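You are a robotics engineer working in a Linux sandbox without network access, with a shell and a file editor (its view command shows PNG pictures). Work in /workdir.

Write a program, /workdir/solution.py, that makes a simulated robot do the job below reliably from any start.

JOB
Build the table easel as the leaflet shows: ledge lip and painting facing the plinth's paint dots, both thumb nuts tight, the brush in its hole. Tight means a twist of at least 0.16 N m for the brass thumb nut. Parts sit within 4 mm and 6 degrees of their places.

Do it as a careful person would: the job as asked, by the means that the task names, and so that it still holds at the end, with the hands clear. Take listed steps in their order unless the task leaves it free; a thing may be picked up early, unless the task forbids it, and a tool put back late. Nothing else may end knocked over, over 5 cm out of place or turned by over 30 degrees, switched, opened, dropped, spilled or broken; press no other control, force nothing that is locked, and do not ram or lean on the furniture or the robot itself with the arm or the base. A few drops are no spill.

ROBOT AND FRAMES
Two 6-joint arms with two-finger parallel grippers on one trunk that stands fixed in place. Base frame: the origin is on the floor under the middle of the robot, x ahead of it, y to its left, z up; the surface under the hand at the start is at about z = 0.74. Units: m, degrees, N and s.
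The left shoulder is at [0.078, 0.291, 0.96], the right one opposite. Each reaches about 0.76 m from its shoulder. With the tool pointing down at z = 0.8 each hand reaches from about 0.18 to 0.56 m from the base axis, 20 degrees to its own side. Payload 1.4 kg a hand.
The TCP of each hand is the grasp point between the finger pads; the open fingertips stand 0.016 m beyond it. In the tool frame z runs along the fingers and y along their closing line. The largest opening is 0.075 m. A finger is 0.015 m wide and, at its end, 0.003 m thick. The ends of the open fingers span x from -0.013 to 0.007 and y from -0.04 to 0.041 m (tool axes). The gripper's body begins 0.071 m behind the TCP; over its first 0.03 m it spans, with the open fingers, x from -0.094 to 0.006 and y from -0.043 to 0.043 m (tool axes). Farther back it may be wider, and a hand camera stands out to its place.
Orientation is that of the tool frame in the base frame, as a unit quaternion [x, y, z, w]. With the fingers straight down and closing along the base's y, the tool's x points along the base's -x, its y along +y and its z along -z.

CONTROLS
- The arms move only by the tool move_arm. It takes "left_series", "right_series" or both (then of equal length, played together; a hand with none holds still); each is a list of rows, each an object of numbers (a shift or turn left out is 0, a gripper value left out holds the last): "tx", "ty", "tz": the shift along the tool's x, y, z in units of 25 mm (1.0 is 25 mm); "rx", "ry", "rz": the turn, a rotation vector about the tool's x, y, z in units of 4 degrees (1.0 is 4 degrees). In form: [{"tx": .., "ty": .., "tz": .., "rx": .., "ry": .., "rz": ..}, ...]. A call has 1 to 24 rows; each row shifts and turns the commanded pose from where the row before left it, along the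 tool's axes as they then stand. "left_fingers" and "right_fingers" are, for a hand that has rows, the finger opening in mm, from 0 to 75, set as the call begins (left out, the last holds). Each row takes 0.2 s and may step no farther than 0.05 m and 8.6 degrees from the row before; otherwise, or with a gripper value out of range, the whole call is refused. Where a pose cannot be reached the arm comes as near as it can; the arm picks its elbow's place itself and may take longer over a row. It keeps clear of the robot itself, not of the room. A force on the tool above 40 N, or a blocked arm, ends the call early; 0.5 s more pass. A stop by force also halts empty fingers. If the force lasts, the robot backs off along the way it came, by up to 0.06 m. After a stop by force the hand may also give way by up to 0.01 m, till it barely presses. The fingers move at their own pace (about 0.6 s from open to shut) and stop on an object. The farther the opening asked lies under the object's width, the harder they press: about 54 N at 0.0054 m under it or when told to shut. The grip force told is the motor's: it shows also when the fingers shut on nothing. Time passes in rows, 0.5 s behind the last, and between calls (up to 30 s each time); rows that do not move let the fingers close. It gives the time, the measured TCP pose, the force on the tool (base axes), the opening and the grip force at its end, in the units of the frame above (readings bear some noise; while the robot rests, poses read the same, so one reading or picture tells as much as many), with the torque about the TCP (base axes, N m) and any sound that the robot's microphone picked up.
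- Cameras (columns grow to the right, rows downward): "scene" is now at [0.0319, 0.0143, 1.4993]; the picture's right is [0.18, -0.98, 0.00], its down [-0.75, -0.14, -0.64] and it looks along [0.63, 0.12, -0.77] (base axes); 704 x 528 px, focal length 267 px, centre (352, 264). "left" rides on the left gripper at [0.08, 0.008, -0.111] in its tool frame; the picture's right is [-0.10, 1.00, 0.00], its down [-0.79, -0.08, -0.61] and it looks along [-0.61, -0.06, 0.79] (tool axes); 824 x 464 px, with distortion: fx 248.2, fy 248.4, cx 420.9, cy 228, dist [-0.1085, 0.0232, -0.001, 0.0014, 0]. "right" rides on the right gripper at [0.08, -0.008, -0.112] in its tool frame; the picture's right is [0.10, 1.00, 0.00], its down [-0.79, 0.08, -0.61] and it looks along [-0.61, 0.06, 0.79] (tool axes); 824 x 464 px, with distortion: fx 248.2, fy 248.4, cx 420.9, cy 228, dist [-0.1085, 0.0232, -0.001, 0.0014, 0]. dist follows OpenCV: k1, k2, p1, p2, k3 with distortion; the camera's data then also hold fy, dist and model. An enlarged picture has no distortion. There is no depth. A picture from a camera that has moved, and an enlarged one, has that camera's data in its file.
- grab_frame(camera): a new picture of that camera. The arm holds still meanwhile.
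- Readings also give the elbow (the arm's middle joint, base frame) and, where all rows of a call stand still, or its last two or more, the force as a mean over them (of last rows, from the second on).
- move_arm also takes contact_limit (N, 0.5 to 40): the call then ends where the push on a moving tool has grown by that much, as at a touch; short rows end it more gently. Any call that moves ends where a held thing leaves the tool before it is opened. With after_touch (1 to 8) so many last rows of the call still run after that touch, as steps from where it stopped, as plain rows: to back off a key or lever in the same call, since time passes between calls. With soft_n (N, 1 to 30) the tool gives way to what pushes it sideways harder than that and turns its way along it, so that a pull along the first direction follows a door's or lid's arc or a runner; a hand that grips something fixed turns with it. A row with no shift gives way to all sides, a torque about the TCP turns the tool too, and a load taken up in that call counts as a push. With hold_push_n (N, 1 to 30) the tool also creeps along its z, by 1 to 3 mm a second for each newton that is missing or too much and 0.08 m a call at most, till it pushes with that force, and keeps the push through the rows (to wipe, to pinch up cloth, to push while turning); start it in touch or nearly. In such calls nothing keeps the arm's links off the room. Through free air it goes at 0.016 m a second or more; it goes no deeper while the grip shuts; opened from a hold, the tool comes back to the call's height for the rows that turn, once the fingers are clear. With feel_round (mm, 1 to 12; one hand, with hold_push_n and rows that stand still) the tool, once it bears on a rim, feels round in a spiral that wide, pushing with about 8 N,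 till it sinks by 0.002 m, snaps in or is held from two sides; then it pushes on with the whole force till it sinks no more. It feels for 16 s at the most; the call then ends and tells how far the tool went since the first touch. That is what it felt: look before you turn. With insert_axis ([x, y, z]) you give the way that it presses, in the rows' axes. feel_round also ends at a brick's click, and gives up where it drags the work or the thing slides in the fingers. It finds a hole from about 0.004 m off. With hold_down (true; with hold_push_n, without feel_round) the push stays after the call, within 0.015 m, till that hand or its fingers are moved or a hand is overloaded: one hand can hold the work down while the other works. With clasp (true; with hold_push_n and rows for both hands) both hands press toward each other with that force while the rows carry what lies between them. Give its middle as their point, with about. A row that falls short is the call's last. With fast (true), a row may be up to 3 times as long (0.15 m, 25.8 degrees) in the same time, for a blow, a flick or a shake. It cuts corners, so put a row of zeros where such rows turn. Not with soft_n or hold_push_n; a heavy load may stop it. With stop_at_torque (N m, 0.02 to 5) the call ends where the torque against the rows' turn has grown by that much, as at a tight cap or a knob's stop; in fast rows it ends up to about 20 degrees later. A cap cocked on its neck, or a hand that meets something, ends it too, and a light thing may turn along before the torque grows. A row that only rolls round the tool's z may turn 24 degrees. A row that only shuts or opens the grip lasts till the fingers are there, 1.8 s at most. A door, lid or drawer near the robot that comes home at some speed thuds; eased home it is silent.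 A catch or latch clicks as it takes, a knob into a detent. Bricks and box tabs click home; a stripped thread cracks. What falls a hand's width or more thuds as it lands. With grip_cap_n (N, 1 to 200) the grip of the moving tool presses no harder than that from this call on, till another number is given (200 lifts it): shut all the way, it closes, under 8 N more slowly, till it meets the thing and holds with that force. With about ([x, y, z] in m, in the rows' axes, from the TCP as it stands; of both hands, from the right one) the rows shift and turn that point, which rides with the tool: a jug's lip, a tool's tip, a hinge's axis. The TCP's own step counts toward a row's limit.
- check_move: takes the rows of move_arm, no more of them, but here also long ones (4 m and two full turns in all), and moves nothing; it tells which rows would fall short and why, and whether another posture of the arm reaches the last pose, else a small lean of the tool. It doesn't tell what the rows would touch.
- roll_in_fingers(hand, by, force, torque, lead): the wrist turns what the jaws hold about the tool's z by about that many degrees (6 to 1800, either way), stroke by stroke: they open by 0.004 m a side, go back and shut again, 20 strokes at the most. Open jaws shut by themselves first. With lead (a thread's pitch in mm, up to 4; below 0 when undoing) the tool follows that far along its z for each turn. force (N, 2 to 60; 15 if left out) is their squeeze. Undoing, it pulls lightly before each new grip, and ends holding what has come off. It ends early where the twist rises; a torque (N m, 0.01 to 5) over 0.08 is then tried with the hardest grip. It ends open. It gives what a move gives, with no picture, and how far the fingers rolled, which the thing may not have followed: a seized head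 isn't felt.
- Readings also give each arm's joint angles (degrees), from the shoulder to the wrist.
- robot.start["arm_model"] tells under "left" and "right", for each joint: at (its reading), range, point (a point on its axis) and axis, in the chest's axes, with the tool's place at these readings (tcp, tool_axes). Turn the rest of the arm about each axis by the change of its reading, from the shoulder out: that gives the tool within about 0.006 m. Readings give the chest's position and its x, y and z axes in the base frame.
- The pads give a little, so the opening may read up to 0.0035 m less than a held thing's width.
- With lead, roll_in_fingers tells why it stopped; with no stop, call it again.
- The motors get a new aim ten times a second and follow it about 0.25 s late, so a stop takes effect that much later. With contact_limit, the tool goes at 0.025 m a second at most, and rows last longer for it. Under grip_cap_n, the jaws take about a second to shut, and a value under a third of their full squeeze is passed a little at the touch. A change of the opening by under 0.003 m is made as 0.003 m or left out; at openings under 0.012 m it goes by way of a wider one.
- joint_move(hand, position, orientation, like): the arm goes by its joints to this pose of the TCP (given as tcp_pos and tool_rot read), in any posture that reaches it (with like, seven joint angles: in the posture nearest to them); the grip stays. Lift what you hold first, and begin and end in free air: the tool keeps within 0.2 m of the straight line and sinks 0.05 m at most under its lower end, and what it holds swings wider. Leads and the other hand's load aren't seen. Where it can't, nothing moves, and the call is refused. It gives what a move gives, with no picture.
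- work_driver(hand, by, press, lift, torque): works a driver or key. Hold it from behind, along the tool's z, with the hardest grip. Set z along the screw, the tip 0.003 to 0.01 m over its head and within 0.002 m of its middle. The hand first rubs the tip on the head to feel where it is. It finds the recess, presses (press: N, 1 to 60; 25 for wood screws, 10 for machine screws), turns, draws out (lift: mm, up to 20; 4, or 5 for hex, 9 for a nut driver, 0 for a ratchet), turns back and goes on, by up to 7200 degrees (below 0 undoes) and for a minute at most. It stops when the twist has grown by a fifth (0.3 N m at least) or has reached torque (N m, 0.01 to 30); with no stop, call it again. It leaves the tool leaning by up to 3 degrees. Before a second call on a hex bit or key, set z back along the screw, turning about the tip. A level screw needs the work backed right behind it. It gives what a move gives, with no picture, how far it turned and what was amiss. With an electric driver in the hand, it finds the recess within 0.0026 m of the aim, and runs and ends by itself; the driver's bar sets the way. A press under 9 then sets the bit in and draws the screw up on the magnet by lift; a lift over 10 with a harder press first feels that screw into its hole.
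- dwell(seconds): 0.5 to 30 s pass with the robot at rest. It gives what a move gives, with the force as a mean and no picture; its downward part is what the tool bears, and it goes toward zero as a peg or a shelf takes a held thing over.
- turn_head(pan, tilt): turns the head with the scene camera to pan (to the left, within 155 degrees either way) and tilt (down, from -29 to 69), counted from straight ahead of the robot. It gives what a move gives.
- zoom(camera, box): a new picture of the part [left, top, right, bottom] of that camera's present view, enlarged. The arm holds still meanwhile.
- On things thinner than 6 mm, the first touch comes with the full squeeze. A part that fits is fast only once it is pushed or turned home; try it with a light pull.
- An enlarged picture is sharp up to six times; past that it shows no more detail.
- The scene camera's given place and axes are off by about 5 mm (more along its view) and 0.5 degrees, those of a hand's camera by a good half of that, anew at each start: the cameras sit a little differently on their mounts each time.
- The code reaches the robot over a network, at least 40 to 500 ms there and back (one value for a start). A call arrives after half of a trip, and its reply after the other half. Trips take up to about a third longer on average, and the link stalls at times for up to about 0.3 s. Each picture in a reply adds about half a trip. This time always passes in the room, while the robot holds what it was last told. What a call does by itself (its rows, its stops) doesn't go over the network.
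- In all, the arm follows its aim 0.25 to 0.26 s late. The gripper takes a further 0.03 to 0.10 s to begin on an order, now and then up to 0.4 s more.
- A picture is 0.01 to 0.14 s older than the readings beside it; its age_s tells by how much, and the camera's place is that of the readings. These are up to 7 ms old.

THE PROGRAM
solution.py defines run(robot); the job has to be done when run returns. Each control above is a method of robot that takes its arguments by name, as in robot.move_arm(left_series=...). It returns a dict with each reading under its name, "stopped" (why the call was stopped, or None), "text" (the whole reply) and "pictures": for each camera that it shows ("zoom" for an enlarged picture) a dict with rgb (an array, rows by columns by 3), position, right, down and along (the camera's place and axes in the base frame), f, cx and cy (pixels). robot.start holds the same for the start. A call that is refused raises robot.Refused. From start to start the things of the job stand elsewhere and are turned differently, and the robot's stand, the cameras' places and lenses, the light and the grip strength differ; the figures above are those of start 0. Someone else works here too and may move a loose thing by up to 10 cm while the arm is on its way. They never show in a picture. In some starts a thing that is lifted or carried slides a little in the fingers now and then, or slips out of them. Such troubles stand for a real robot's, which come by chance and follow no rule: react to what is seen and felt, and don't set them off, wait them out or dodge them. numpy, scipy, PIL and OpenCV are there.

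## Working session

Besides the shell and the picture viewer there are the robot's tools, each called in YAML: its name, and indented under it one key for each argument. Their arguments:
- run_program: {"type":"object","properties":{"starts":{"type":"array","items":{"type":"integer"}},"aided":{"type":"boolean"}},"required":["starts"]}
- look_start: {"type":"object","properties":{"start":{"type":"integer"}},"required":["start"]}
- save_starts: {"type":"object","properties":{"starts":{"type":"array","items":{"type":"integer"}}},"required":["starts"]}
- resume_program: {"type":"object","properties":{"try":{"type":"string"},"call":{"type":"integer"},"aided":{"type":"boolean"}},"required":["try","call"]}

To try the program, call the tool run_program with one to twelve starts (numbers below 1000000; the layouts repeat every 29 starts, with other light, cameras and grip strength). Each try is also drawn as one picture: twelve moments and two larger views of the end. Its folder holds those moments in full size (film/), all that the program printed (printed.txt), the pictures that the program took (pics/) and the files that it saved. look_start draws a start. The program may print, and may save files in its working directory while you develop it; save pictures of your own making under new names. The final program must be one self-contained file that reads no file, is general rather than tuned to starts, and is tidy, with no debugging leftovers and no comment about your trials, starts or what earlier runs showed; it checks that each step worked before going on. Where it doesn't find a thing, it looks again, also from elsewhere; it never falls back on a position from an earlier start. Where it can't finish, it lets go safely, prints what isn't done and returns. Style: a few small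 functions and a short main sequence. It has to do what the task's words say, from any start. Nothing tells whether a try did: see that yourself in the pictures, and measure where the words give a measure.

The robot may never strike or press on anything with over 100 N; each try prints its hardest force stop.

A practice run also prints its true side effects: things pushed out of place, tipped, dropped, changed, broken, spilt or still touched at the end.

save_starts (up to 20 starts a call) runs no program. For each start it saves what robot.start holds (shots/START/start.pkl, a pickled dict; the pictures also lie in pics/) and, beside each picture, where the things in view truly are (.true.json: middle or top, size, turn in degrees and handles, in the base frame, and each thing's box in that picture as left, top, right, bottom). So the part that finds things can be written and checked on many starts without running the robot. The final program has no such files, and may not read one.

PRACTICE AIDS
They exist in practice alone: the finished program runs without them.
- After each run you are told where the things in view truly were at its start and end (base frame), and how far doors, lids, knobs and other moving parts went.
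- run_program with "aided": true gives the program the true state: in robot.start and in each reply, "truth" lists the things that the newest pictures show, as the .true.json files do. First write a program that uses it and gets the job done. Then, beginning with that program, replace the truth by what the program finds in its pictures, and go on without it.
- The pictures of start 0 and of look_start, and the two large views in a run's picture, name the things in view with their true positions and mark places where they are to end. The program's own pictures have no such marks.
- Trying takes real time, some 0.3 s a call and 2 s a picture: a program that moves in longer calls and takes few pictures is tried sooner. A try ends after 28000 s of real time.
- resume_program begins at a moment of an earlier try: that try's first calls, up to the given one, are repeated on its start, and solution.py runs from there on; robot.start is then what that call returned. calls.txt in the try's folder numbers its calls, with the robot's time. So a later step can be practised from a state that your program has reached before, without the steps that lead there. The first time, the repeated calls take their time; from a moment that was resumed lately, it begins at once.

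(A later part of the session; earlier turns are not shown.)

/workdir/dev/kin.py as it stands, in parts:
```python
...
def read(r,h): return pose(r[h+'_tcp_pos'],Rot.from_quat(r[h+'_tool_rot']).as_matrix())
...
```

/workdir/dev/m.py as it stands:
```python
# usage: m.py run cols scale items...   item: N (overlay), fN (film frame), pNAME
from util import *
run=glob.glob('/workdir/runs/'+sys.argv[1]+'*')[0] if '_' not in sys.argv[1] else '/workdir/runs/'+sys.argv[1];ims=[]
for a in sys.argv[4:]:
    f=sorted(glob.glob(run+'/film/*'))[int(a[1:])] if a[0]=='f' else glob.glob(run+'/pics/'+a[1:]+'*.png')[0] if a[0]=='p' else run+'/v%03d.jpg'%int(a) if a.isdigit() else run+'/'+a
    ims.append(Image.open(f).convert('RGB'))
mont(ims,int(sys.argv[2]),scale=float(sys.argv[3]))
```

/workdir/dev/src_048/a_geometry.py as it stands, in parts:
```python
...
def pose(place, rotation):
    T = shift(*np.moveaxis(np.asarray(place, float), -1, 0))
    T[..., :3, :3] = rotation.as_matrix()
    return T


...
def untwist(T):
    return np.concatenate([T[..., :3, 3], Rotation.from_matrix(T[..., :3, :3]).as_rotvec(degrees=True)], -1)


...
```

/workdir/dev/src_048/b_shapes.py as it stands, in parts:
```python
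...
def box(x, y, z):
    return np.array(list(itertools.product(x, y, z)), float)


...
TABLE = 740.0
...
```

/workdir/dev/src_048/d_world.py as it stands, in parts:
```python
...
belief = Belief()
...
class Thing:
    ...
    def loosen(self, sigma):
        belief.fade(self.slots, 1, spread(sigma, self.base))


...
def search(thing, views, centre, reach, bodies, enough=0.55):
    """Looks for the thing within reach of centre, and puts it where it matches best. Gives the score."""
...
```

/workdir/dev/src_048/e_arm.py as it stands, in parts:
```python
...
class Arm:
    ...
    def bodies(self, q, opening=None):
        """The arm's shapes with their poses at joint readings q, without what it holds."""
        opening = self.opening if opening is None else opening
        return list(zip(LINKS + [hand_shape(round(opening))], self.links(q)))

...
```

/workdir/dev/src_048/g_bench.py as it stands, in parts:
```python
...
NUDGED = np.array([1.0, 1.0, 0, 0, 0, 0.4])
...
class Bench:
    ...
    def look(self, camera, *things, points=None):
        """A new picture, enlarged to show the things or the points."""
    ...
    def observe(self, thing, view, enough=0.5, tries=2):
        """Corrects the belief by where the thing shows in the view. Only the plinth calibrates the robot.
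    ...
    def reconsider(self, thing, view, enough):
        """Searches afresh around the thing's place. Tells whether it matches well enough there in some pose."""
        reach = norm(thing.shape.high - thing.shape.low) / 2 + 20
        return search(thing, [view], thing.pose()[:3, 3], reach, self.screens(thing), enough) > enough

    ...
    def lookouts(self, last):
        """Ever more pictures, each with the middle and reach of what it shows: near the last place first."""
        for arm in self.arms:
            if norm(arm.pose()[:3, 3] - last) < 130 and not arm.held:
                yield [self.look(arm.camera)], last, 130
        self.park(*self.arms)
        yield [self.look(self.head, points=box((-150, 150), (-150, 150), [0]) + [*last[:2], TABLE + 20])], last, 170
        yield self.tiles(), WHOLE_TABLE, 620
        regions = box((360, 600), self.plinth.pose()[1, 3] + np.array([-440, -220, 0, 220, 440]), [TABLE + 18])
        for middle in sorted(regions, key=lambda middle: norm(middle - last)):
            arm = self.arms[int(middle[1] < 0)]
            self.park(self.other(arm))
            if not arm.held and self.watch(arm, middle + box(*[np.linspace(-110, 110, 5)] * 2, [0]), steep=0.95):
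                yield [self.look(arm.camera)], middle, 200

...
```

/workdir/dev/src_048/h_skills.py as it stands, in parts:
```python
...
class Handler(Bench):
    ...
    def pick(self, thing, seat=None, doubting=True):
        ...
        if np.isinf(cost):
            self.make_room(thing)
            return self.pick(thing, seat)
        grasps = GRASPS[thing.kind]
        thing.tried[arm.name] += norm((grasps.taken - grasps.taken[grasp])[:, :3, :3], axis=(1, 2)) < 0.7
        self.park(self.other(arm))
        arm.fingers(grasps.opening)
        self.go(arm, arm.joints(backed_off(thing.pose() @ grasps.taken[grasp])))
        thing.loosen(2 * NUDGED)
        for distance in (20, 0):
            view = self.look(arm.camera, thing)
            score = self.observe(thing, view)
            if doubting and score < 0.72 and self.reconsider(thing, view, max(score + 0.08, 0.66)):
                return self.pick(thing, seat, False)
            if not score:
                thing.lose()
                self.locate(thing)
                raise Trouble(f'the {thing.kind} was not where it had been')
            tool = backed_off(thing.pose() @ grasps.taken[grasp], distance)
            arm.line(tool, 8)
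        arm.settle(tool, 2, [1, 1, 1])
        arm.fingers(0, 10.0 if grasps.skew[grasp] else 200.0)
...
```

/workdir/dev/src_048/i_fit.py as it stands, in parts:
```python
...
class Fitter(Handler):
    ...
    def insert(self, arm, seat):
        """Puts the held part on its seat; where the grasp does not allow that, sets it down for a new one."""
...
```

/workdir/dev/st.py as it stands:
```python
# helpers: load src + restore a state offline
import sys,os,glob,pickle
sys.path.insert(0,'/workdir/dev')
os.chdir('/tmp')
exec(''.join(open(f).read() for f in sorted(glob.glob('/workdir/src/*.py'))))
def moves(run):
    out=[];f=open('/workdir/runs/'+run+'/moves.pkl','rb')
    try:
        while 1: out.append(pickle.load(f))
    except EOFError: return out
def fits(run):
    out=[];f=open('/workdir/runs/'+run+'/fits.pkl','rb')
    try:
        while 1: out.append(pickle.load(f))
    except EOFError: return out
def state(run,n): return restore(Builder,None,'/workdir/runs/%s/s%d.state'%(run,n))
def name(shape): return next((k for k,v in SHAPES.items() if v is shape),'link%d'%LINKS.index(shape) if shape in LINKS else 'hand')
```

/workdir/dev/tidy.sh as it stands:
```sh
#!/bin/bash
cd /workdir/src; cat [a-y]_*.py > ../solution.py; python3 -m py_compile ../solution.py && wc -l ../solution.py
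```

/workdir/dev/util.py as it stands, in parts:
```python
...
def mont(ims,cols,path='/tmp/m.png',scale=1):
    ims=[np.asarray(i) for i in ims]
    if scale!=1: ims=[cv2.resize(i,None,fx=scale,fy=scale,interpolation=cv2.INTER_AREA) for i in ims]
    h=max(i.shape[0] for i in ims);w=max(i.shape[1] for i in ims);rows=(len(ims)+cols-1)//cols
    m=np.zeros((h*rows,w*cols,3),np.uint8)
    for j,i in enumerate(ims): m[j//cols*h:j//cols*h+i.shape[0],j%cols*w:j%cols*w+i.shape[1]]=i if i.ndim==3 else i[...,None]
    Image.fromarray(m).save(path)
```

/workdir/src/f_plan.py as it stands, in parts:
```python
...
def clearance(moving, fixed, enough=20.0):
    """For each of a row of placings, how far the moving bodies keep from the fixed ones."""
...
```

```bash
cd /workdir; grep -H "leant" runs/0{3[89],4[0-9]}_*/log.txt | cut -c6-190 | head -30; ls runs/049_start283/film; cd dev; export OMP_NUM_THREADS=1 OPENBLAS_NUM_THREADS=1; cat > k2.py <<'E'
from st import *
j=state('049_start283',14)
arm=j.arms[1]
for m in moves('049_start283'):
    if 634<=m['call']<=643 and m['arm']=='right':
        print(m['call'],m['by'],m['q'],m['aim']-m['q'],m['ft'])
        B=arm.bodies(m['q'][None],48)
        for sh,T in j.bodies(arm):
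            g=[clearance([b],[(sh,T)],80.)[0] for b in B[1:]]
            if min(g)<60: print('     ',name(sh),T[:3,3],np.array(g))
        print('   frames',[b[1][0,:3,3] for b in B])
E
python3 k2.py; python3 m.py 049_start283 3 0.6 230 231 232
```

```text
042_start118/log.txt:[267 461s]    REPLY move_arm None {'right hand out of reach, approached as far as the arm can': "row 11 (row 11: the arm would meet the robot's body; short by 0.007
042_start118/log.txt:[271 464s]    REPLY move_arm None {'the right forearm leant on something, up to 5 N': ''} [('left', [38.8, 24.7, 0.0, 76.0, 80.3, 94.2, -50.4], [2.1, -2.8, 0.0])]
042_start118/log.txt:[286 486s]    REPLY move_arm None {'the right forearm leant on something, up to 4 N': ''} [('left', [38.9, 24.8, 0.0, 92.9, 62.2, 94.8, -50.4], [-0.8, 0.3, 0.7])]
042_start118/log.txt:[288 491s]    REPLY move_arm None {'the right forearm leant on something, up to 4 N': ''} [('left', [38.9, 26.3, 0.0, 96.4, 57.3, 94.8, -50.4], [-0.2, -0.8, -0.3])]
042_start118/log.txt:[294 503s]    REPLY move_arm None {'the right forearm leant on something, up to 5 N': ''} [('left', [38.9, 31.4, 0.0, 102.0, 46.6, 94.8, -50.4], [-0.2, 0.2, 0.7])]
043_start159/log.txt:[252 446s]    REPLY move_arm None {'the left forearm leant on something, up to 17 N': ''} [('left', [27.4, 21.7, 0.0, 118.3, 45.3, 85.3, 17.5], [-2.9, -0.5, 5.8])]
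043_start159/log.txt:[254 449s]    REPLY move_arm None {'the left forearm leant on something, up to 28 N': ''} [('left', [27.1, 21.1, 0.0, 121.6, 41.0, 84.7, 17.2], [-10.5, 3.3, 18.7])]
043_start159/log.txt:[256 452s]    REPLY move_arm None {'the left forearm leant on something, up to 30 N': ''} [('left', [27.1, 21.1, 0.0, 121.6, 41.0, 84.6, 17.3], [-11.5, 4.0, 15.9])]
043_start159/log.txt:[257 456s]    REPLY move_arm None {'left hand out of reach, approached as far as the arm can': "row 16 (row 16: the arm would meet the robot's body; short by 0.003 
043_start159/log.txt:[270 479s]    REPLY move_arm None {'the left forearm leant on something, up to 16 N': ''} [('left', [24.6, 18.9, 0.0, 123.1, 40.6, 83.6, 23.3], [-1.9, 0.7, 7.0])]
043_start159/log.txt:[272 482s]    REPLY move_arm None {'the left forearm leant on something, up to 15 N': ''} [('left', [24.4, 25.4, 0.0, 131.2, 38.5, 83.4, 23.8], [0.4, 1.6, 0.8])]
043_start159/log.txt:[274 485s]    REPLY move_arm None {'the left forearm leant on something, up to 5 N': ''} [('left', [24.9, 29.0, 0.0, 132.7, 33.7, 83.9, 23.0], [-0.4, 2.3, 1.3])]
046_start178/log.txt:[162 295s]    REPLY move_arm None {'the left forearm leant on something, up to 11 N': ''} [('left', [42.1, 35.1, 0.0, 98.1, 60.7, 90.1, -5.1], [1.7, -0.6, 3.4])]
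046_start178/log.txt:[162 295s] TROUBLE the left arm stopped: the left forearm leant on something, up to 11 N ['travel', 'follow', '_t', 'trace', 'send', 'call']
046_start178/log.txt:[163 298s]    REPLY move_arm None {'the left forearm leant on something, up to 11 N': ''} [('left', [41.9, 35.2, 0.0, 93.3, 76.1, 90.1, -5.1], [-0.5, 0.1, -1.6])]
046_start178/log.txt:[163 298s] TROUBLE the left arm stopped: the left forearm leant on something, up to 11 N ['withdraw', 'follow', '_t', 'trace', 'send', 'call']
049_start283/log.txt:[637 1375s]    REPLY move_arm None {'the right forearm leant on something, up to 9 N': ''} [('right', [21.7, 75.1, 0.0, 34.5, 72.3, 110.0, -78.5], [-6.9, -4.0, 1.1]
049_start283/log.txt:[639 1378s]    REPLY move_arm None {'the right forearm leant on something, up to 10 N': ''} [('right', [21.5, 76.0, 0.0, 39.0, 67.5, 110.0, -79.0], [2.3, 1.8, 1.3])
00_0s.png
01_44s.png
02_100s.png
03_165s.png
04_270s.png
05_430s.png
06_659s.png
07_818s.png
08_1017s.png
09_1260s.png
10_1560s.png
11_1871s.png
635 ['_drop', 'travel', 'follow'] [3.2 52.5 67.2 51.2 62.1 -84.7] [0.2 0.8 -0.4 0.7 -0.5 -0.3] [-1.2, -0.7, -0.3]
      brush [469.2 -266.9 815.6] [80.0 53.8 16.2]
      nut [554.4 -222.9 751.7] [80.0 80.0 29.6]
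      room [368.6 91.4 740.0] [80.0 80.0 51.8]
      upright board [469.9 -267.7 740.0] [80.0 80.0 33.0]
   frames [array([79.2, -299.2, 960.3]), array([297.4, -290.3, 1108.6]), array([542.5, -281.6, 1049.6]), array([555.7, -240.3, 809.0])]
637 ['pick', 'line', 'follow'] [21.7 75.3 34.1 72.6 110.0 -78.4] [0.6 0.2 1.4 -0.2 0.5 0.2] [-6.9, -4.0, 1.1]
      brush [469.2 -266.9 815.6] [80.0 79.8 38.8]
      nut [554.4 -222.9 751.7] [80.0 80.0 5.6]
      room [368.6 91.4 740.0] [80.0 80.0 29.4]
      upright board [469.9 -267.7 740.0] [80.0 80.0 25.7]
      leaflet [689.0 93.5 740.0] [52.0 25.8 -9.6]
   frames [array([78.0, -293.0, 960.3]), array([321.7, -202.6, 1006.3]), array([558.2, -115.2, 999.9]), array([563.0, -216.3, 785.4])]
639 ['pick', 'line', 'follow'] [21.5 76.1 38.8 67.6 110.0 -78.9] [0.0 0.2 0.6 -0.1 0.4 -0.1] [2.3, 1.8, 1.3]
      brush [469.2 -266.9 815.6] [69.5 76.0 36.7]
      nut [554.4 -222.9 751.7] [80.0 80.0 3.5]
      room [368.6 91.4 740.0] [80.0 80.0 2.3]
      upright board [469.9 -267.7 740.0] [80.0 80.0 11.9]
      leaflet [689.0 93.5 740.0] [45.7 22.5 -11.9]
   frames [array([78.0, -293.1, 960.3]), array([322.2, -203.5, 1005.2]), array([557.2, -118.0, 972.3]), array([560.1, -219.8, 758.1])]
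640 ['pick', '_s', 'settle'] [21.5 75.9 39.3 67.4 110.3 -78.9] [0.0 0.4 0.1 0.0 -0.0 -0.0] [-0.9, -1.1, 2.1]
      brush [469.2 -266.9 815.6] [69.8 75.4 36.2]
      nut [554.4 -222.9 751.7] [80.0 80.0 4.1]
      room [368.6 91.4 740.0] [80.0 80.0 2.5]
      upright board [469.9 -267.7 740.0] [80.0 80.0 11.8]
      leaflet [689.0 93.5 740.0] [46.0 23.1 -11.5]
   frames [array([78.0, -293.1, 960.3]), array([322.0, -203.4, 1006.3]), array([556.8, -117.8, 972.0]), array([559.6, -220.4, 758.3])]
641 ['pick', '_s', 'settle'] [21.6 75.6 38.8 68.2 110.4 -78.8] [0.1 0.6 0.2 -0.2 -0.2 -0.0] [-5.3, -2.2, 0.6]
      brush [469.2 -266.9 815.6] [72.8 75.4 35.6]
      nut [554.4 -222.9 751.7] [80.0 80.0 3.6]
      room [368.6 91.4 740.0] [80.0 80.0 7.6]
      upright board [469.9 -267.7 740.0] [80.0 80.0 14.5]
      leaflet [689.0 93.5 740.0] [47.1 23.2 -11.6]
   frames [array([78.0, -293.1, 960.3]), array([321.8, -203.4, 1007.4]), array([557.0, -117.6, 976.8]), array([560.0, -220.4, 763.3])]
643 ['pick', 'line', 'follow'] [21.5 73.8 35.6 73.2 110.5 -78.9] [0.0 -1.0 -1.3 1.3 -0.1 0.0] [1.3, 0.4, -2.1]
      brush [469.2 -266.9 815.6] [80.0 76.9 36.3]
      nut [554.4 -222.9 751.7] [80.0 80.0 12.8]
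      room [368.6 91.4 740.0] [80.0 80.0 37.3]
      upright board [469.9 -267.7 740.0] [80.0 80.0 29.2]
      leaflet [689.0 93.5 740.0] [55.5 29.1 -5.9]
   frames [array([78.0, -293.1, 960.3]), array([320.6, -203.8, 1014.1]), array([557.3, -117.2, 1006.4]), array([560.3, -220.3, 793.1])]
```

View /tmp/m.png

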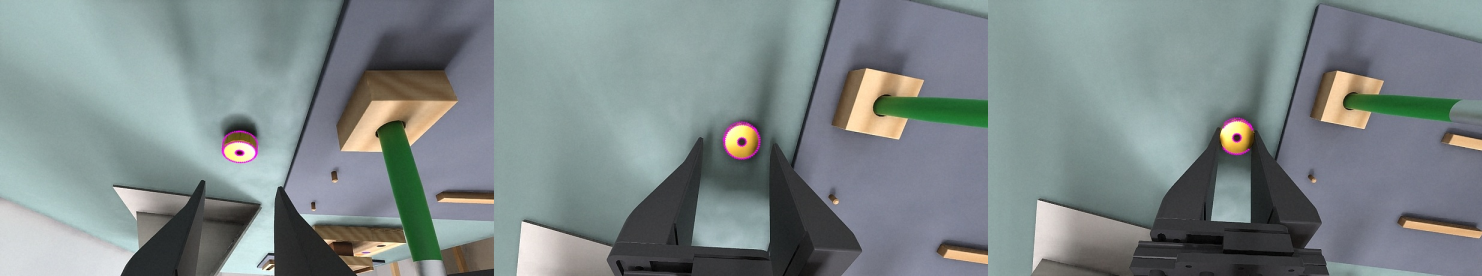

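```bash
cd /workdir/dev; ls ../runs/049_start280/pics | grep -v json | sed -n '40,62p' | tr '\n' ' '; python3 - <<'E'
from util import *
fs=[f for f in sorted(glob.glob('/workdir/runs/049_start280/pics/*.png'))]
ims=[Image.open(f).convert('RGB') for f in [fs[0+i] for i in range(3) if 'scene' in fs[i]]+[f for f in fs if 'left' in f][9:14]]
print([f[-16:] for f in fs if 'left' in f][9:14])
mont(ims,3,scale=0.6)
E
```

```text
092_right.png 095_right.png 098_zoom.png 099_zoom.png 100_zoom.png 101_zoom.png 102_zoom.png 103_zoom.png 106_left.png 108_left.png 110_left.png 113_left.png 117_right.png 119_right.png 123_left.png 125_left.png 129_right.png 131_right.png 133_zoom.png 134_zoom.png 136_zoom.png 137_zoom.png 138_zoom.png ['ics/106_left.png', 'ics/108_left.png', 'ics/110_left.png', 'ics/113_left.png', 'ics/123_left.png']
```

View /tmp/m.png

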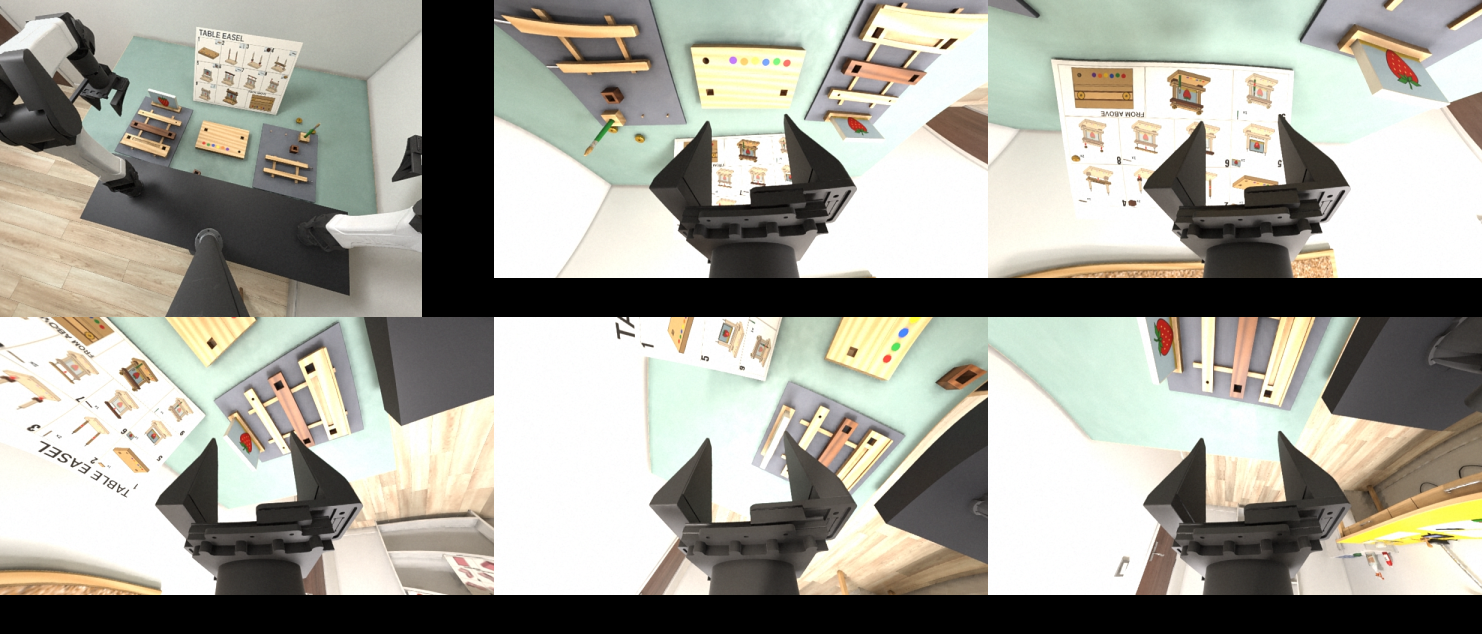

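```bash
cd /workdir; python3 - <<'E'
import sys
sys.path.insert(0,'/workdir/dev'); from ed import *
sub('g_bench.py',"""        regions = box((360, 600), self.plinth.pose()[1, 3] + np.array([-440, -220, 0, 220, 440]), [TABLE + 18])
""","""        regions = box((90, 270, 450), (-440, -220, 0, 220, 440), [18]) + [belief.table_front, self.plinth.pose()[1, 3], TABLE]
""")
sub('h_skills.py',"""        thing.loosen(2 * NUDGED)
        for distance in (20, 0):
            view = self.look(arm.camera, thing)
            score = self.observe(thing, view)
            if doubting and score < 0.72 and self.reconsider(thing, view, max(score + 0.08, 0.66)):
""","""        planned = thing.pose()
        thing.loosen(2 * NUDGED)
        for distance in (20, 0):
            view = self.look(arm.camera, thing)
            score = self.observe(thing, view)
            moved = abs(untwist(inv(planned) @ thing.pose())).max() > 12
            if doubting and (moved or score < 0.72 and self.reconsider(thing, view, max(score + 0.08, 0.66))):
""")
E
python3 - <<'E'
import glob,re
import numpy as np
n=0;big=[]
for f in sorted(glob.glob('/workdir/runs/04[679]_*/log.txt')):
    L=open(f).read().split('\n')
    for i,l in enumerate(L):
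        if ' choose ' in l and i+1<len(L):
            for l2 in L[i+1:i+2]:
                m=re.search(r'obs (.*) (left|right) v\d+ OK ([\d.]+) \[(.*?)\]',l2)
                if m:
                    d=np.array(m.group(4).split(),float);n+=1
                    if abs(d).max()>8: big.append((f[14:26],m.group(1),m.group(3),d))
print(n,len(big))
for b in big: print(*b)
E
```

```text
433 6
046_start174 clamp bar 0.73 [  0.7 -12.6  -1.   -0.1  -0.1   4.1]
046_start186 ledge 0.75 [ 0.4  9.   1.7  0.5 -0.5  0.1]
047_start195 nut 0.77 [ 0.8 -2.1 -0.9  9.1 -0.6  8.1]
047_start203 brush 0.77 [-9.2  2.6  5.6 -0.7  0.7 -0.1]
047_start213 nut 0.69 [  6.9  -2.1   2.1 -28.4 -12.7  -2.3]
049_start283 nut 0.81 [  5.4   1.   -2.1 -49.9   0.1  13.1]
```

```bash
cd /workdir; dev/tidy.sh; cd dev; export OMP_NUM_THREADS=1 OPENBLAS_NUM_THREADS=1; timeout 300 python3 mock.py 22 | cut -c1-250; cd ..; python3 - <<'E'
import ast,re,collections
src=open('/workdir/solution.py').read();t=ast.parse(src)
words=collections.Counter(re.findall(r'[A-Za-z_]\w*',src))
defs=[n.name for n in ast.walk(t) if isinstance(n,(ast.FunctionDef,ast.ClassDef))]+[n.id for n in ast.walk(t) if isinstance(n,ast.Name) and isinstance(n.ctx,ast.Store)]
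print('unused:',sorted({d for d in defs if words[d]<2}))
print('longest line',max(map(len,src.split('\n'))))
E
grep -n "open(\|pickle\|truth\|print(\|DEBUG\|log(" solution.py | cut -c1-140
```

```text
1933 ../solution.py
A nut is tightened to 0.30 N m.
A nut is tightened to 0.45 N m.
The easel is built.
22 [375.  95.]  up:R0.8 up:R2.7 sp:L2.7 sp:R6.0 le:Linf down(523,569) le:L3.7 ca:L0.3 cl:L0.5 ra:L0.2 nu:R0.5 [l 13 127] nu:L0.5 [l 13 165] br:R0.3 | 736s cpu 52
unused: []
longest line 132
281:    r, g, b = np.moveaxis(np.log(cv2.GaussianBlur(rgb.astype(np.float32), (0, 0), 0.7) + 6), -1, 0)
352:        return np.log(self.lab[y, x, 0] + 25).std()
1889:        print(f'A nut is tightened to {min(readings[-2:]) - np.median(readings):.2f} N m.')
1904:                print(f'Setback: {trouble}.')
1928:            print(f'Stopped: {trouble}. Not done:', ', '.join(step[0] for step in steps[number:]))
1933:    print('The easel is built.')
```

run_program:
  starts: [293,295,296,297,300,305,306,309,310,312,314,318]
  aided: false

```text
start 293: the program ran to its end; ended at 1605 s after 813 calls; force stops 0; side effects: none; picture: runs/050_start293/film.png
truly, at the start (base frame, m): easel upright middle [0.375, -0.308, 0.764], turned -87.0 degrees; square spacer middle [0.305, -0.085, 0.752], turned -16.0 degrees; easel upright middle [0.435, -0.308, 0.764], turned -87.0 degrees; square spacer middle [0.482, -0.297, 0.76], turned 50.0 degrees; easel ledge middle [0.345, 0.368, 0.765], turned -73.0 degrees; painted canvas middle [0.586, 0.295, 0.798], turned -90.0 degrees; grooved clamp bar middle [0.44, 0.295, 0.764], turned -90.0 degrees; top rail middle [0.51, 0.295, 0.761], turned -90.0 degrees; chubby brush middle [0.575, -0.365, 0.815], turned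 -90.0 degrees; brass thumb nut middle [0.589, -0.118, 0.747], turned -147.0 degrees; brass thumb nut middle [0.666, -0.351, 0.747], turned -42.0 degrees; upright board middle [0.455, -0.305, 0.755], turned -90.0 degrees; easel plinth middle [0.475, -0.005, 0.753], turned -90.0 degrees; ledge board middle [0.455, 0.295, 0.751], turned -90.0 degrees
truly, at the end (base frame, m): easel upright middle [0.378, 0.079, 0.849], turned -1.0 degrees; square spacer middle [0.378, 0.079, 0.778], turned 92.0 degrees; easel upright middle [0.38, -0.09, 0.849], turned -1.0 degrees; square spacer middle [0.38, -0.091, 0.778], turned -89.0 degrees; easel ledge middle [0.368, -0.006, 0.8], turned -89.0 degrees; painted canvas middle [0.378, -0.006, 0.848], turned -89.0 degrees; grooved clamp bar middle [0.379, -0.005, 0.901], turned 90.0 degrees; top rail middle [0.378, -0.006, 0.931], turned 91.0 degrees; chubby brush middle [0.31, -0.091, 0.813], turned 63.0 degrees; brass thumb nut middle [0.38, -0.09, 0.943], turned 68.0 degrees; brass thumb nut middle [0.378, 0.079, 0.943], turned -53.0 degrees; upright board middle [0.455, -0.305, 0.755], turned -90.0 degrees
A nut is tightened to 0.35 N m.
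A nut is tightened to 0.31 N m.
The easel is built.

start 295: the program ran to its end; ended at 1851 s after 845 calls; force stops 0; side effects: none; picture: runs/050_start295/film.png
truly, at the start (base frame, m): easel upright middle [0.375, -0.308, 0.764], turned -87.0 degrees; square spacer middle [0.642, -0.445, 0.752], turned 92.0 degrees; easel upright middle [0.435, -0.308, 0.764], turned -87.0 degrees; square spacer middle [0.482, -0.314, 0.76], turned 15.0 degrees; easel ledge middle [0.35, 0.313, 0.766], turned -95.0 degrees; painted canvas middle [0.576, 0.295, 0.798], turned -95.0 degrees; grooved clamp bar middle [0.431, 0.306, 0.764], turned -95.0 degrees; top rail middle [0.501, 0.301, 0.761], turned -95.0 degrees; chubby brush middle [0.575, -0.365, 0.815], turned -90.0 degrees; brass thumb nut middle [0.623, 0.13, 0.747], turned -95.0 degrees; brass thumb nut middle [0.674, -0.279, 0.747], turned 156.0 degrees; ledge board middle [0.446, 0.305, 0.751], turned -95.0 degrees; upright board middle [0.455, -0.305, 0.755], turned -90.0 degrees
truly, at the end (base frame, m): easel upright middle [0.383, 0.081, 0.849], turned -2.0 degrees; easel upright middle [0.383, -0.088, 0.849], turned -1.0 degrees; easel ledge middle [0.372, -0.004, 0.8], turned -90.0 degrees; painted canvas middle [0.384, -0.003, 0.848], turned -90.0 degrees; grooved clamp bar middle [0.383, -0.004, 0.901], turned 90.0 degrees; top rail middle [0.383, -0.004, 0.931], turned -89.0 degrees; chubby brush middle [0.314, -0.089, 0.813], turned 66.0 degrees; brass thumb nut middle [0.383, 0.081, 0.943], turned 79.0 degrees; brass thumb nut middle [0.383, -0.088, 0.943], turned -19.0 degrees; upright board middle [0.456, -0.305, 0.755], turned -90.0 degrees
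Setback: the left arm stopped: stopped in row 9 (left hand): the held thing left the tool; the commanded pose is now the measured one.
A nut is tightened to 0.31 N m.
Setback: the nut was out of reach.
A nut is tightened to 0.34 N m.
The easel is built.

start 296: the program ran to its end; ended at 2262 s after 1269 calls; force stops 0; side effects: none; picture: runs/050_start296/film.png
truly, at the start (base frame, m): easel upright middle [0.325, -0.208, 0.764], turned -101.0 degrees; square spacer middle [0.623, -0.35, 0.752], turned 97.0 degrees; easel upright middle [0.385, -0.208, 0.764], turned -101.0 degrees; square spacer middle [0.429, -0.21, 0.76], turned 51.0 degrees; easel ledge middle [0.3, 0.382, 0.766], turned -94.0 degrees; painted canvas middle [0.526, 0.366, 0.798], turned -94.0 degrees; grooved clamp bar middle [0.367, 0.389, 0.764], turned 85.0 degrees; top rail middle [0.45, 0.371, 0.761], turned -94.0 degrees; chubby brush middle [0.525, -0.265, 0.815], turned -90.0 degrees; brass thumb nut middle [0.554, -0.032, 0.747], turned 63.0 degrees; brass thumb nut middle [0.572, -0.283, 0.752], turned -97.0 degrees; easel plinth middle [0.425, 0.095, 0.753], turned -90.0 degrees; ledge board middle [0.395, 0.375, 0.751], turned -94.0 degrees; upright board middle [0.405, -0.205, 0.755], turned -90.0 degrees
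truly, at the end (base frame, m): easel upright middle [0.449, 0.058, 0.85], turned 26.0 degrees; easel upright middle [0.424, 0.291, 0.762], turned -94.0 degrees; square spacer middle [0.369, 0.213, 0.785], turned 118.0 degrees; easel ledge middle [0.396, 0.131, 0.804], turned -62.0 degrees; painted canvas middle [0.409, 0.134, 0.852], turned -62.0 degrees; grooved clamp bar middle [0.412, 0.131, 0.905], turned -62.0 degrees; top rail middle [0.531, 0.031, 0.909], turned -17.0 degrees; chubby brush middle [0.525, -0.265, 0.815], turned -90.0 degrees; brass thumb nut middle [0.454, 0.054, 0.95], turned 126.0 degrees; brass thumb nut middle [0.572, -0.283, 0.752], turned -99.0 degrees; ledge board middle [0.395, 0.375, 0.751], turned -94.0 degrees; upright board middle [0.405, -0.205, 0.755], turned -90.0 degrees
Setback: the spacer is not on its seat.
Setback: the spacer was not where it had been.
Setback: the ledge binds.
Setback: out of reach of the left arm.
Setback: the left arm stopped: stopped in row 8 (left hand): the held thing left the tool; the commanded pose is now the measured one.
Setback: the right arm stopped: right hand out of reach, approached as far as the arm can.
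Setback: the right arm stopped: stopped in row 15 (right hand): the held thing left the tool; the commanded pose is now the measured one.
Setback: the nut was not found.
Setback: the nut was not found.
Setback: the nut was not found.
Setback: the nut was not found.
Setback: the nut was not found.
Stopped: the nut was not found. Not done: first nut, second nut, brush, moving the hands away

start 297: the program ran to its end; ended at 1565 s after 826 calls; force stops 0; side effects: none; picture: runs/050_start297/film.png
truly, at the start (base frame, m): easel upright middle [0.425, -0.208, 0.764], turned -105.0 degrees; square spacer middle [0.339, -0.014, 0.752], turned 54.0 degrees; easel upright middle [0.485, -0.208, 0.764], turned -105.0 degrees; square spacer middle [0.55, -0.19, 0.76], turned 132.0 degrees; easel ledge middle [0.4, 0.444, 0.766], turned -102.0 degrees; painted canvas middle [0.634, 0.378, 0.798], turned -92.0 degrees; grooved clamp bar middle [0.488, 0.383, 0.764], turned -92.0 degrees; top rail middle [0.558, 0.381, 0.761], turned -92.0 degrees; chubby brush middle [0.625, -0.265, 0.815], turned -90.0 degrees; brass thumb nut middle [0.506, -0.066, 0.749], turned 67.0 degrees; easel plinth middle [0.525, 0.095, 0.753], turned -90.0 degrees; ledge board middle [0.503, 0.382, 0.751], turned -92.0 degrees; upright board middle [0.505, -0.205, 0.755], turned -90.0 degrees
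truly, at the end (base frame, m): easel upright middle [0.383, 0.181, 0.849], turned -2.0 degrees; square spacer middle [0.383, 0.182, 0.778], turned -91.0 degrees; easel upright middle [0.381, 0.012, 0.849], turned -2.0 degrees; square spacer middle [0.381, 0.012, 0.778], turned 89.0 degrees; easel ledge middle [0.371, 0.097, 0.8], turned -91.0 degrees; painted canvas middle [0.383, 0.097, 0.848], turned -91.0 degrees; grooved clamp bar middle [0.382, 0.097, 0.901], turned 89.0 degrees; top rail middle [0.381, 0.096, 0.931], turned 89.0 degrees; chubby brush middle [0.312, 0.013, 0.813], turned 103.0 degrees; brass thumb nut middle [0.381, 0.012, 0.943], turned -165.0 degrees; brass thumb nut middle [0.383, 0.181, 0.943], turned -157.0 degrees
A nut is tightened to 0.31 N m.
A nut is tightened to 0.32 N m.
The easel is built.

start 300: the program ran to its end; ended at 1220 s after 658 calls; force stops 0; side effects: none; picture: runs/050_start300/film.png
truly, at the start (base frame, m): easel upright middle [0.316, -0.267, 0.764], turned -86.0 degrees; square spacer middle [0.248, -0.007, 0.752], turned -177.0 degrees; easel upright middle [0.376, -0.266, 0.764], turned -86.0 degrees; square spacer middle [0.419, -0.231, 0.76], turned 112.0 degrees; easel ledge middle [0.312, 0.367, 0.766], turned 95.0 degrees; painted canvas middle [0.525, 0.348, 0.798], turned -87.0 degrees; grooved clamp bar middle [0.379, 0.341, 0.764], turned -87.0 degrees; top rail middle [0.449, 0.344, 0.761], turned -87.0 degrees; chubby brush middle [0.516, -0.321, 0.815], turned -89.0 degrees; brass thumb nut middle [0.541, -0.085, 0.747], turned 38.0 degrees; brass thumb nut middle [0.598, -0.272, 0.747], turned 132.0 degrees; upright board middle [0.395, -0.263, 0.755], turned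 -89.0 degrees; easel plinth middle [0.425, 0.045, 0.753], turned -90.0 degrees; ledge board middle [0.394, 0.342, 0.751], turned -87.0 degrees
truly, at the end (base frame, m): easel upright middle [0.372, 0.133, 0.849], turned -1.0 degrees; square spacer middle [0.372, 0.133, 0.778], turned -91.0 degrees; easel upright middle [0.37, -0.037, 0.849], turned 89.0 degrees; square spacer middle [0.369, -0.037, 0.778], turned 179.0 degrees; easel ledge middle [0.36, 0.049, 0.8], turned -91.0 degrees; painted canvas middle [0.449, 0.013, 0.761], turned -88.0 degrees; grooved clamp bar middle [0.379, 0.341, 0.764], turned -87.0 degrees; top rail middle [0.449, 0.344, 0.761], turned -87.0 degrees; chubby brush middle [0.517, -0.32, 0.815], turned -89.0 degrees; brass thumb nut middle [0.541, -0.085, 0.747], turned 38.0 degrees; brass thumb nut middle [0.598, -0.272, 0.747], turned 132.0 degrees; upright board middle [0.396, -0.262, 0.755], turned -89.0 degrees; ledge board middle [0.394, 0.342, 0.751], turned -87.0 degrees
Setback: the right arm stopped: stopped in row 5 (right hand): the held thing left the tool; the commanded pose is now the measured one.
Setback: the left arm stopped: stopped in row 8 (left hand): the held thing left the tool; the commanded pose is now the measured one.
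Setback: the canvas was not where it had been.
Setback: the canvas was not found.
Setback: the canvas was not found.
Setback: the canvas was not found.
Setback: the canvas was not found.
Setback: the canvas was not found.
Stopped: the canvas was not found. Not done: canvas, clamp bar, top rail, first nut, second nut, brush, moving the hands away

start 305: the program ran to its end; ended at 1537 s after 825 calls; force stops 0; side effects: none; picture: runs/050_start305/film.png
truly, at the start (base frame, m): easel upright middle [0.375, -0.258, 0.764], turned -80.0 degrees; square spacer middle [0.336, -0.154, 0.76], turned -88.0 degrees; easel upright middle [0.435, -0.258, 0.764], turned -80.0 degrees; square spacer middle [0.491, -0.312, 0.76], turned -105.0 degrees; easel ledge middle [0.355, 0.344, 0.766], turned -93.0 degrees; painted canvas middle [0.582, 0.331, 0.798], turned -93.0 degrees; grooved clamp bar middle [0.436, 0.369, 0.764], turned -103.0 degrees; top rail middle [0.506, 0.335, 0.761], turned -93.0 degrees; chubby brush middle [0.575, -0.315, 0.815], turned -90.0 degrees; brass thumb nut middle [0.48, -0.109, 0.747], turned 41.0 degrees; brass thumb nut middle [0.661, -0.29, 0.747], turned 60.0 degrees; upright board middle [0.455, -0.255, 0.755], turned -90.0 degrees; ledge board middle [0.451, 0.338, 0.751], turned -93.0 degrees; easel plinth middle [0.475, 0.045, 0.753], turned -90.0 degrees
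truly, at the end (base frame, m): easel upright middle [0.37, -0.039, 0.849], turned -2.0 degrees; easel upright middle [0.371, 0.131, 0.849], turned -2.0 degrees; easel ledge middle [0.36, 0.046, 0.8], turned -90.0 degrees; painted canvas middle [0.371, 0.047, 0.848], turned -91.0 degrees; grooved clamp bar middle [0.371, 0.046, 0.901], turned 90.0 degrees; top rail middle [0.37, 0.046, 0.931], turned 90.0 degrees; chubby brush middle [0.3, -0.039, 0.813], turned 70.0 degrees; brass thumb nut middle [0.37, -0.039, 0.943], turned -62.0 degrees; brass thumb nut middle [0.371, 0.131, 0.943], turned -31.0 degrees; upright board middle [0.455, -0.255, 0.755], turned -90.0 degrees; ledge board middle [0.443, 0.359, 0.751], turned -103.0 degrees
Setback: the canvas does not go in.
A nut is tightened to 0.33 N m.
A nut is tightened to 0.32 N m.
The easel is built.

start 306: the program ran to its end; ended at 1571 s after 783 calls; force stops 0; side effects: none; picture: runs/050_start306/film.png
truly, at the start (base frame, m): easel upright middle [0.375, -0.258, 0.764], turned -69.0 degrees; square spacer middle [0.512, -0.113, 0.757], turned -94.0 degrees; easel upright middle [0.435, -0.258, 0.764], turned -69.0 degrees; square spacer middle [0.483, -0.229, 0.76], turned 79.0 degrees; easel ledge middle [0.35, 0.382, 0.766], turned -101.0 degrees; painted canvas middle [0.573, 0.336, 0.798], turned -101.0 degrees; grooved clamp bar middle [0.43, 0.365, 0.764], turned -101.0 degrees; top rail middle [0.498, 0.352, 0.761], turned -101.0 degrees; chubby brush middle [0.575, -0.315, 0.815], turned -90.0 degrees; brass thumb nut middle [0.317, -0.133, 0.755], turned 71.0 degrees; brass thumb nut middle [0.652, -0.248, 0.747], turned 149.0 degrees; easel plinth middle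 [0.475, 0.045, 0.753], turned -90.0 degrees; ledge board middle [0.444, 0.362, 0.751], turned -101.0 degrees; upright board middle [0.455, -0.255, 0.755], turned -90.0 degrees
truly, at the end (base frame, m): easel upright middle [0.372, 0.131, 0.849], turned -1.0 degrees; easel upright middle [0.372, -0.038, 0.849], turned -1.0 degrees; easel ledge middle [0.361, 0.047, 0.8], turned -90.0 degrees; painted canvas middle [0.372, 0.046, 0.848], turned -90.0 degrees; grooved clamp bar middle [0.372, 0.047, 0.901], turned 90.0 degrees; top rail middle [0.373, 0.047, 0.931], turned 90.0 degrees; chubby brush middle [0.302, -0.039, 0.813], turned 78.0 degrees; brass thumb nut middle [0.372, 0.131, 0.943], turned -59.0 degrees; brass thumb nut middle [0.372, -0.038, 0.943], turned 33.0 degrees; upright board middle [0.455, -0.255, 0.755], turned -90.0 degrees; ledge board middle [0.444, 0.362, 0.751], turned -101.0 degrees
A nut is tightened to 0.39 N m.
A nut is tightened to 0.32 N m.
The easel is built.

start 309: the program ran to its end; ended at 2396 s after 1172 calls; force stops 0; side effects: none; picture: runs/050_start309/film.png
truly, at the start (base frame, m): easel upright middle [0.275, -0.258, 0.764], turned -113.0 degrees; square spacer middle [0.189, 0.117, 0.752], turned 76.0 degrees; easel upright middle [0.335, -0.258, 0.764], turned -113.0 degrees; square spacer middle [0.405, -0.275, 0.76], turned -90.0 degrees; easel ledge middle [0.257, 0.37, 0.766], turned -94.0 degrees; painted canvas middle [0.483, 0.354, 0.798], turned -94.0 degrees; grooved clamp bar middle [0.337, 0.364, 0.764], turned -94.0 degrees; top rail middle [0.407, 0.359, 0.761], turned -94.0 degrees; chubby brush middle [0.475, -0.315, 0.815], turned -90.0 degrees; brass thumb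 nut middle [0.524, -0.356, 0.749], turned -57.0 degrees; brass thumb nut middle [0.571, -0.29, 0.747], turned 21.0 degrees; ledge board middle [0.352, 0.363, 0.751], turned -94.0 degrees; upright board middle [0.355, -0.255, 0.755], turned -90.0 degrees
truly, at the end (base frame, m): easel upright middle [0.4, 0.13, 0.849], turned -2.0 degrees; easel upright middle [0.4, -0.04, 0.849], turned -1.0 degrees; easel ledge middle [0.389, 0.045, 0.8], turned -90.0 degrees; painted canvas middle [0.4, 0.044, 0.848], turned -90.0 degrees; grooved clamp bar middle [0.4, 0.045, 0.901], turned 90.0 degrees; top rail middle [0.399, 0.044, 0.931], turned 90.0 degrees; chubby brush middle [0.33, -0.04, 0.813], turned 33.0 degrees; brass thumb nut middle [0.4, 0.13, 0.943], turned 81.0 degrees; brass thumb nut middle [0.4, -0.04, 0.943], turned 40.0 degrees; upright board middle [0.355, -0.255, 0.755], turned -90.0 degrees; ledge board middle [0.352, 0.363, 0.751], turned -94.0 degrees
Setback: the left arm stopped: stopped in row 5 (left hand): the held thing left the tool; the commanded pose is now the measured one.
A nut is tightened to 0.31 N m.
Setback: the left arm stopped: stopped in row 17 (left hand): the held thing left the tool; the commanded pose is now the measured one.
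Setback: the nut was not found.
Setback: the nut was not found.
Setback: the nut was not found.
Setback: the nut was not found.
A nut is tightened to 0.34 N m.
The easel is built.

start 310: the program ran to its end; ended at 1236 s after 707 calls; force stops 0; side effects: none; picture: runs/050_start310/film.png
truly, at the start (base frame, m): easel upright middle [0.275, -0.158, 0.764], turned -120.0 degrees; square spacer middle [0.202, 0.084, 0.752], turned -44.0 degrees; easel upright middle [0.335, -0.158, 0.764], turned -120.0 degrees; square spacer middle [0.383, -0.175, 0.76], turned 1.0 degrees; easel ledge middle [0.259, 0.443, 0.766], turned -85.0 degrees; painted canvas middle [0.485, 0.461, 0.798], turned -85.0 degrees; grooved clamp bar middle [0.34, 0.449, 0.764], turned -85.0 degrees; top rail middle [0.41, 0.455, 0.761], turned -85.0 degrees; chubby brush middle [0.475, -0.215, 0.815], turned -90.0 degrees; brass thumb nut middle [0.513, -0.078, 0.755], turned 21.0 degrees; brass thumb nut middle [0.574, -0.157, 0.747], turned 25.0 degrees; easel plinth middle [0.375, 0.145, 0.753], turned -90.0 degrees; upright board middle [0.355, -0.155, 0.755], turned -90.0 degrees; ledge board middle [0.355, 0.45, 0.751], turned -85.0 degrees; easel leaflet middle [0.673, 0.166, 0.873], turned -84.0 degrees
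truly, at the end (base frame, m): easel upright middle [0.4, 0.059, 0.849], turned 89.0 degrees; square spacer middle [0.4, 0.23, 0.778], turned 90.0 degrees; easel upright middle [0.4, 0.229, 0.849], turned 88.0 degrees; easel ledge middle [0.389, 0.144, 0.8], turned -90.0 degrees; painted canvas middle [0.4, 0.143, 0.848], turned -90.0 degrees; grooved clamp bar middle [0.4, 0.145, 0.901], turned 90.0 degrees; top rail middle [0.399, 0.145, 0.931], turned 90.0 degrees; chubby brush middle [0.329, 0.06, 0.813], turned 77.0 degrees; brass thumb nut middle [0.4, 0.229, 0.943], turned -81.0 degrees; brass thumb nut middle [0.4, 0.059, 0.943], turned -176.0 degrees; ledge board middle [0.355, 0.45, 0.751], turned -85.0 degrees; upright board middle [0.355, -0.155, 0.755], turned -90.0 degrees
A nut is tightened to 0.36 N m.
A nut is tightened to 0.34 N m.
The easel is built.

start 312: the program ran to its end; ended at 1697 s after 792 calls; force stops 0; side effects: none; picture: runs/050_start312/film.png
truly, at the start (base frame, m): easel upright middle [0.275, -0.208, 0.764], turned -64.0 degrees; square spacer middle [0.455, -0.22, 0.76], turned -20.0 degrees; easel upright middle [0.335, -0.208, 0.764], turned -64.0 degrees; square spacer middle [0.376, -0.196, 0.76], turned -26.0 degrees; easel ledge middle [0.252, 0.385, 0.766], turned -94.0 degrees; painted canvas middle [0.478, 0.369, 0.798], turned -94.0 degrees; grooved clamp bar middle [0.323, 0.435, 0.764], turned 87.0 degrees; top rail middle [0.403, 0.374, 0.761], turned -94.0 degrees; chubby brush middle [0.475, -0.265, 0.815], turned -90.0 degrees; brass thumb nut middle [0.224, -0.138, 0.755], turned 162.0 degrees; brass thumb nut middle [0.562, -0.221, 0.747], turned -45.0 degrees; easel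 plinth middle [0.375, 0.095, 0.753], turned -90.0 degrees; ledge board middle [0.348, 0.378, 0.751], turned -94.0 degrees; easel leaflet middle [0.677, 0.095, 0.873], turned -103.0 degrees; upright board middle [0.355, -0.205, 0.755], turned -90.0 degrees
truly, at the end (base frame, m): easel upright middle [0.4, 0.01, 0.849], turned -2.0 degrees; easel upright middle [0.4, 0.18, 0.849], turned 90.0 degrees; easel ledge middle [0.389, 0.095, 0.8], turned -90.0 degrees; painted canvas middle [0.4, 0.095, 0.848], turned -90.0 degrees; grooved clamp bar middle [0.4, 0.095, 0.901], turned -90.0 degrees; top rail middle [0.401, 0.096, 0.931], turned 90.0 degrees; chubby brush middle [0.33, 0.01, 0.813], turned 92.0 degrees; brass thumb nut middle [0.4, 0.18, 0.943], turned -145.0 degrees; brass thumb nut middle [0.4, 0.01, 0.943], turned -177.0 degrees; ledge board middle [0.348, 0.378, 0.751], turned -94.0 degrees; upright board middle [0.355, -0.205, 0.755], turned -90.0 degrees
A nut is tightened to 0.31 N m.
A nut is tightened to 0.35 N m.
The easel is built.

start 314: the program ran to its end; ended at 1069 s after 594 calls; force stops 0; side effects: none; picture: runs/050_start314/film.png
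truly, at the start (base frame, m): easel upright middle [0.275, -0.208, 0.764], turned -85.0 degrees; square spacer middle [0.249, -0.058, 0.756], turned -139.0 degrees; easel upright middle [0.335, -0.208, 0.764], turned -85.0 degrees; square spacer middle [0.39, -0.212, 0.76], turned 77.0 degrees; easel ledge middle [0.259, 0.395, 0.766], turned -90.0 degrees; painted canvas middle [0.486, 0.395, 0.798], turned -90.0 degrees; grooved clamp bar middle [0.34, 0.395, 0.764], turned -90.0 degrees; top rail middle [0.41, 0.395, 0.761], turned -90.0 degrees; chubby brush middle [0.475, -0.265, 0.815], turned -90.0 degrees; brass thumb nut middle [0.576, -0.359, 0.747], turned 125.0 degrees; brass thumb nut middle [0.566, -0.181, 0.747], turned 131.0 degrees; easel plinth middle [0.375, 0.095, 0.753], turned -90.0 degrees; ledge board middle [0.355, 0.395, 0.751], turned -90.0 degrees; upright board middle [0.355, -0.205, 0.755], turned -90.0 degrees
truly, at the end (base frame, m): easel upright middle [0.4, 0.01, 0.849], turned 0.0 degrees; easel upright middle [0.4, 0.18, 0.849], turned 0.0 degrees; easel ledge middle [0.389, 0.095, 0.8], turned -90.0 degrees; painted canvas middle [0.399, 0.095, 0.848], turned -90.0 degrees; grooved clamp bar middle [0.359, 0.372, 0.776], turned -121.0 degrees; top rail middle [0.412, 0.397, 0.761], turned -91.0 degrees; chubby brush middle [0.475, -0.265, 0.815], turned -90.0 degrees; brass thumb nut middle [0.576, -0.359, 0.747], turned 125.0 degrees; brass thumb nut middle [0.566, -0.181, 0.747], turned 131.0 degrees; ledge board middle [0.355, 0.395, 0.751], turned -90.0 degrees; upright board middle [0.355, -0.205, 0.755], turned -90.0 degrees
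Setback: the left arm stopped: stopped in row 8 (left hand): the held thing left the tool; the commanded pose is now the measured one.
Setback: the clamp bar was not found.
Setback: the clamp bar was not found.
Setback: the clamp bar was not found.
Setback: the clamp bar was not found.
Setback: the clamp bar was not found.
Setback: the clamp bar was not found.
Stopped: the clamp bar was not found. Not done: clamp bar, top rail, first nut, second nut, brush, moving the hands away

start 318: the program ran to its end; ended at 1649 s after 821 calls; force stops 0; side effects: none; picture: runs/050_start318/film.png
truly, at the start (base frame, m): easel upright middle [0.378, -0.322, 0.764], turned -136.0 degrees; square spacer middle [0.291, -0.234, 0.758], turned 71.0 degrees; easel upright middle [0.438, -0.323, 0.764], turned -136.0 degrees; square spacer middle [0.509, -0.359, 0.76], turned -90.0 degrees; easel ledge middle [0.348, 0.304, 0.766], turned -92.0 degrees; painted canvas middle [0.575, 0.297, 0.798], turned -92.0 degrees; grooved clamp bar middle [0.429, 0.302, 0.764], turned -92.0 degrees; top rail middle [0.499, 0.3, 0.761], turned -92.0 degrees; chubby brush middle [0.577, -0.38, 0.815], turned -90.0 degrees; brass thumb nut middle [0.608, -0.242, 0.755], turned -46.0 degrees; brass thumb nut middle [0.591, -0.331, 0.755], turned 74.0 degrees; ledge board middle [0.444, 0.301, 0.751], turned -92.0 degrees; upright board middle [0.458, -0.32, 0.755], turned -90.0 degrees
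truly, at the end (base frame, m): easel upright middle [0.387, 0.082, 0.849], turned -3.0 degrees; square spacer middle [0.385, -0.088, 0.778], turned -1.0 degrees; easel upright middle [0.385, -0.088, 0.849], turned -2.0 degrees; square spacer middle [0.387, 0.082, 0.778], turned -90.0 degrees; easel ledge middle [0.375, -0.002, 0.8], turned -91.0 degrees; painted canvas middle [0.385, -0.003, 0.848], turned -91.0 degrees; grooved clamp bar middle [0.386, -0.003, 0.901], turned 89.0 degrees; top rail middle [0.385, -0.003, 0.931], turned -90.0 degrees; chubby brush middle [0.315, -0.087, 0.813], turned 1.0 degrees; brass thumb nut middle [0.387, 0.082, 0.943], turned -149.0 degrees; brass thumb nut middle [0.385, -0.088, 0.943], turned 93.0 degrees; upright board middle [0.458, -0.319, 0.755], turned -90.0 degrees
A nut is tightened to 0.34 N m.
A nut is tightened to 0.33 N m.
The easel is built.
```

```bash
cd /workdir; cp -r src dev/src_050; cp solution.py dev/solution_050.py; cd dev; python3 - <<'E'
from util import *
ims=[]
for s in (296,300,314):
    f=sorted(glob.glob('/workdir/runs/050_start%d/film/*'%s))[-1]
    im=Image.open(f).convert('RGB');print(im.size)
    ims.append(im)
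mont(ims,3,scale=0.9)
E
```

```text
(640, 400)
(640, 400)
(640, 400)
```

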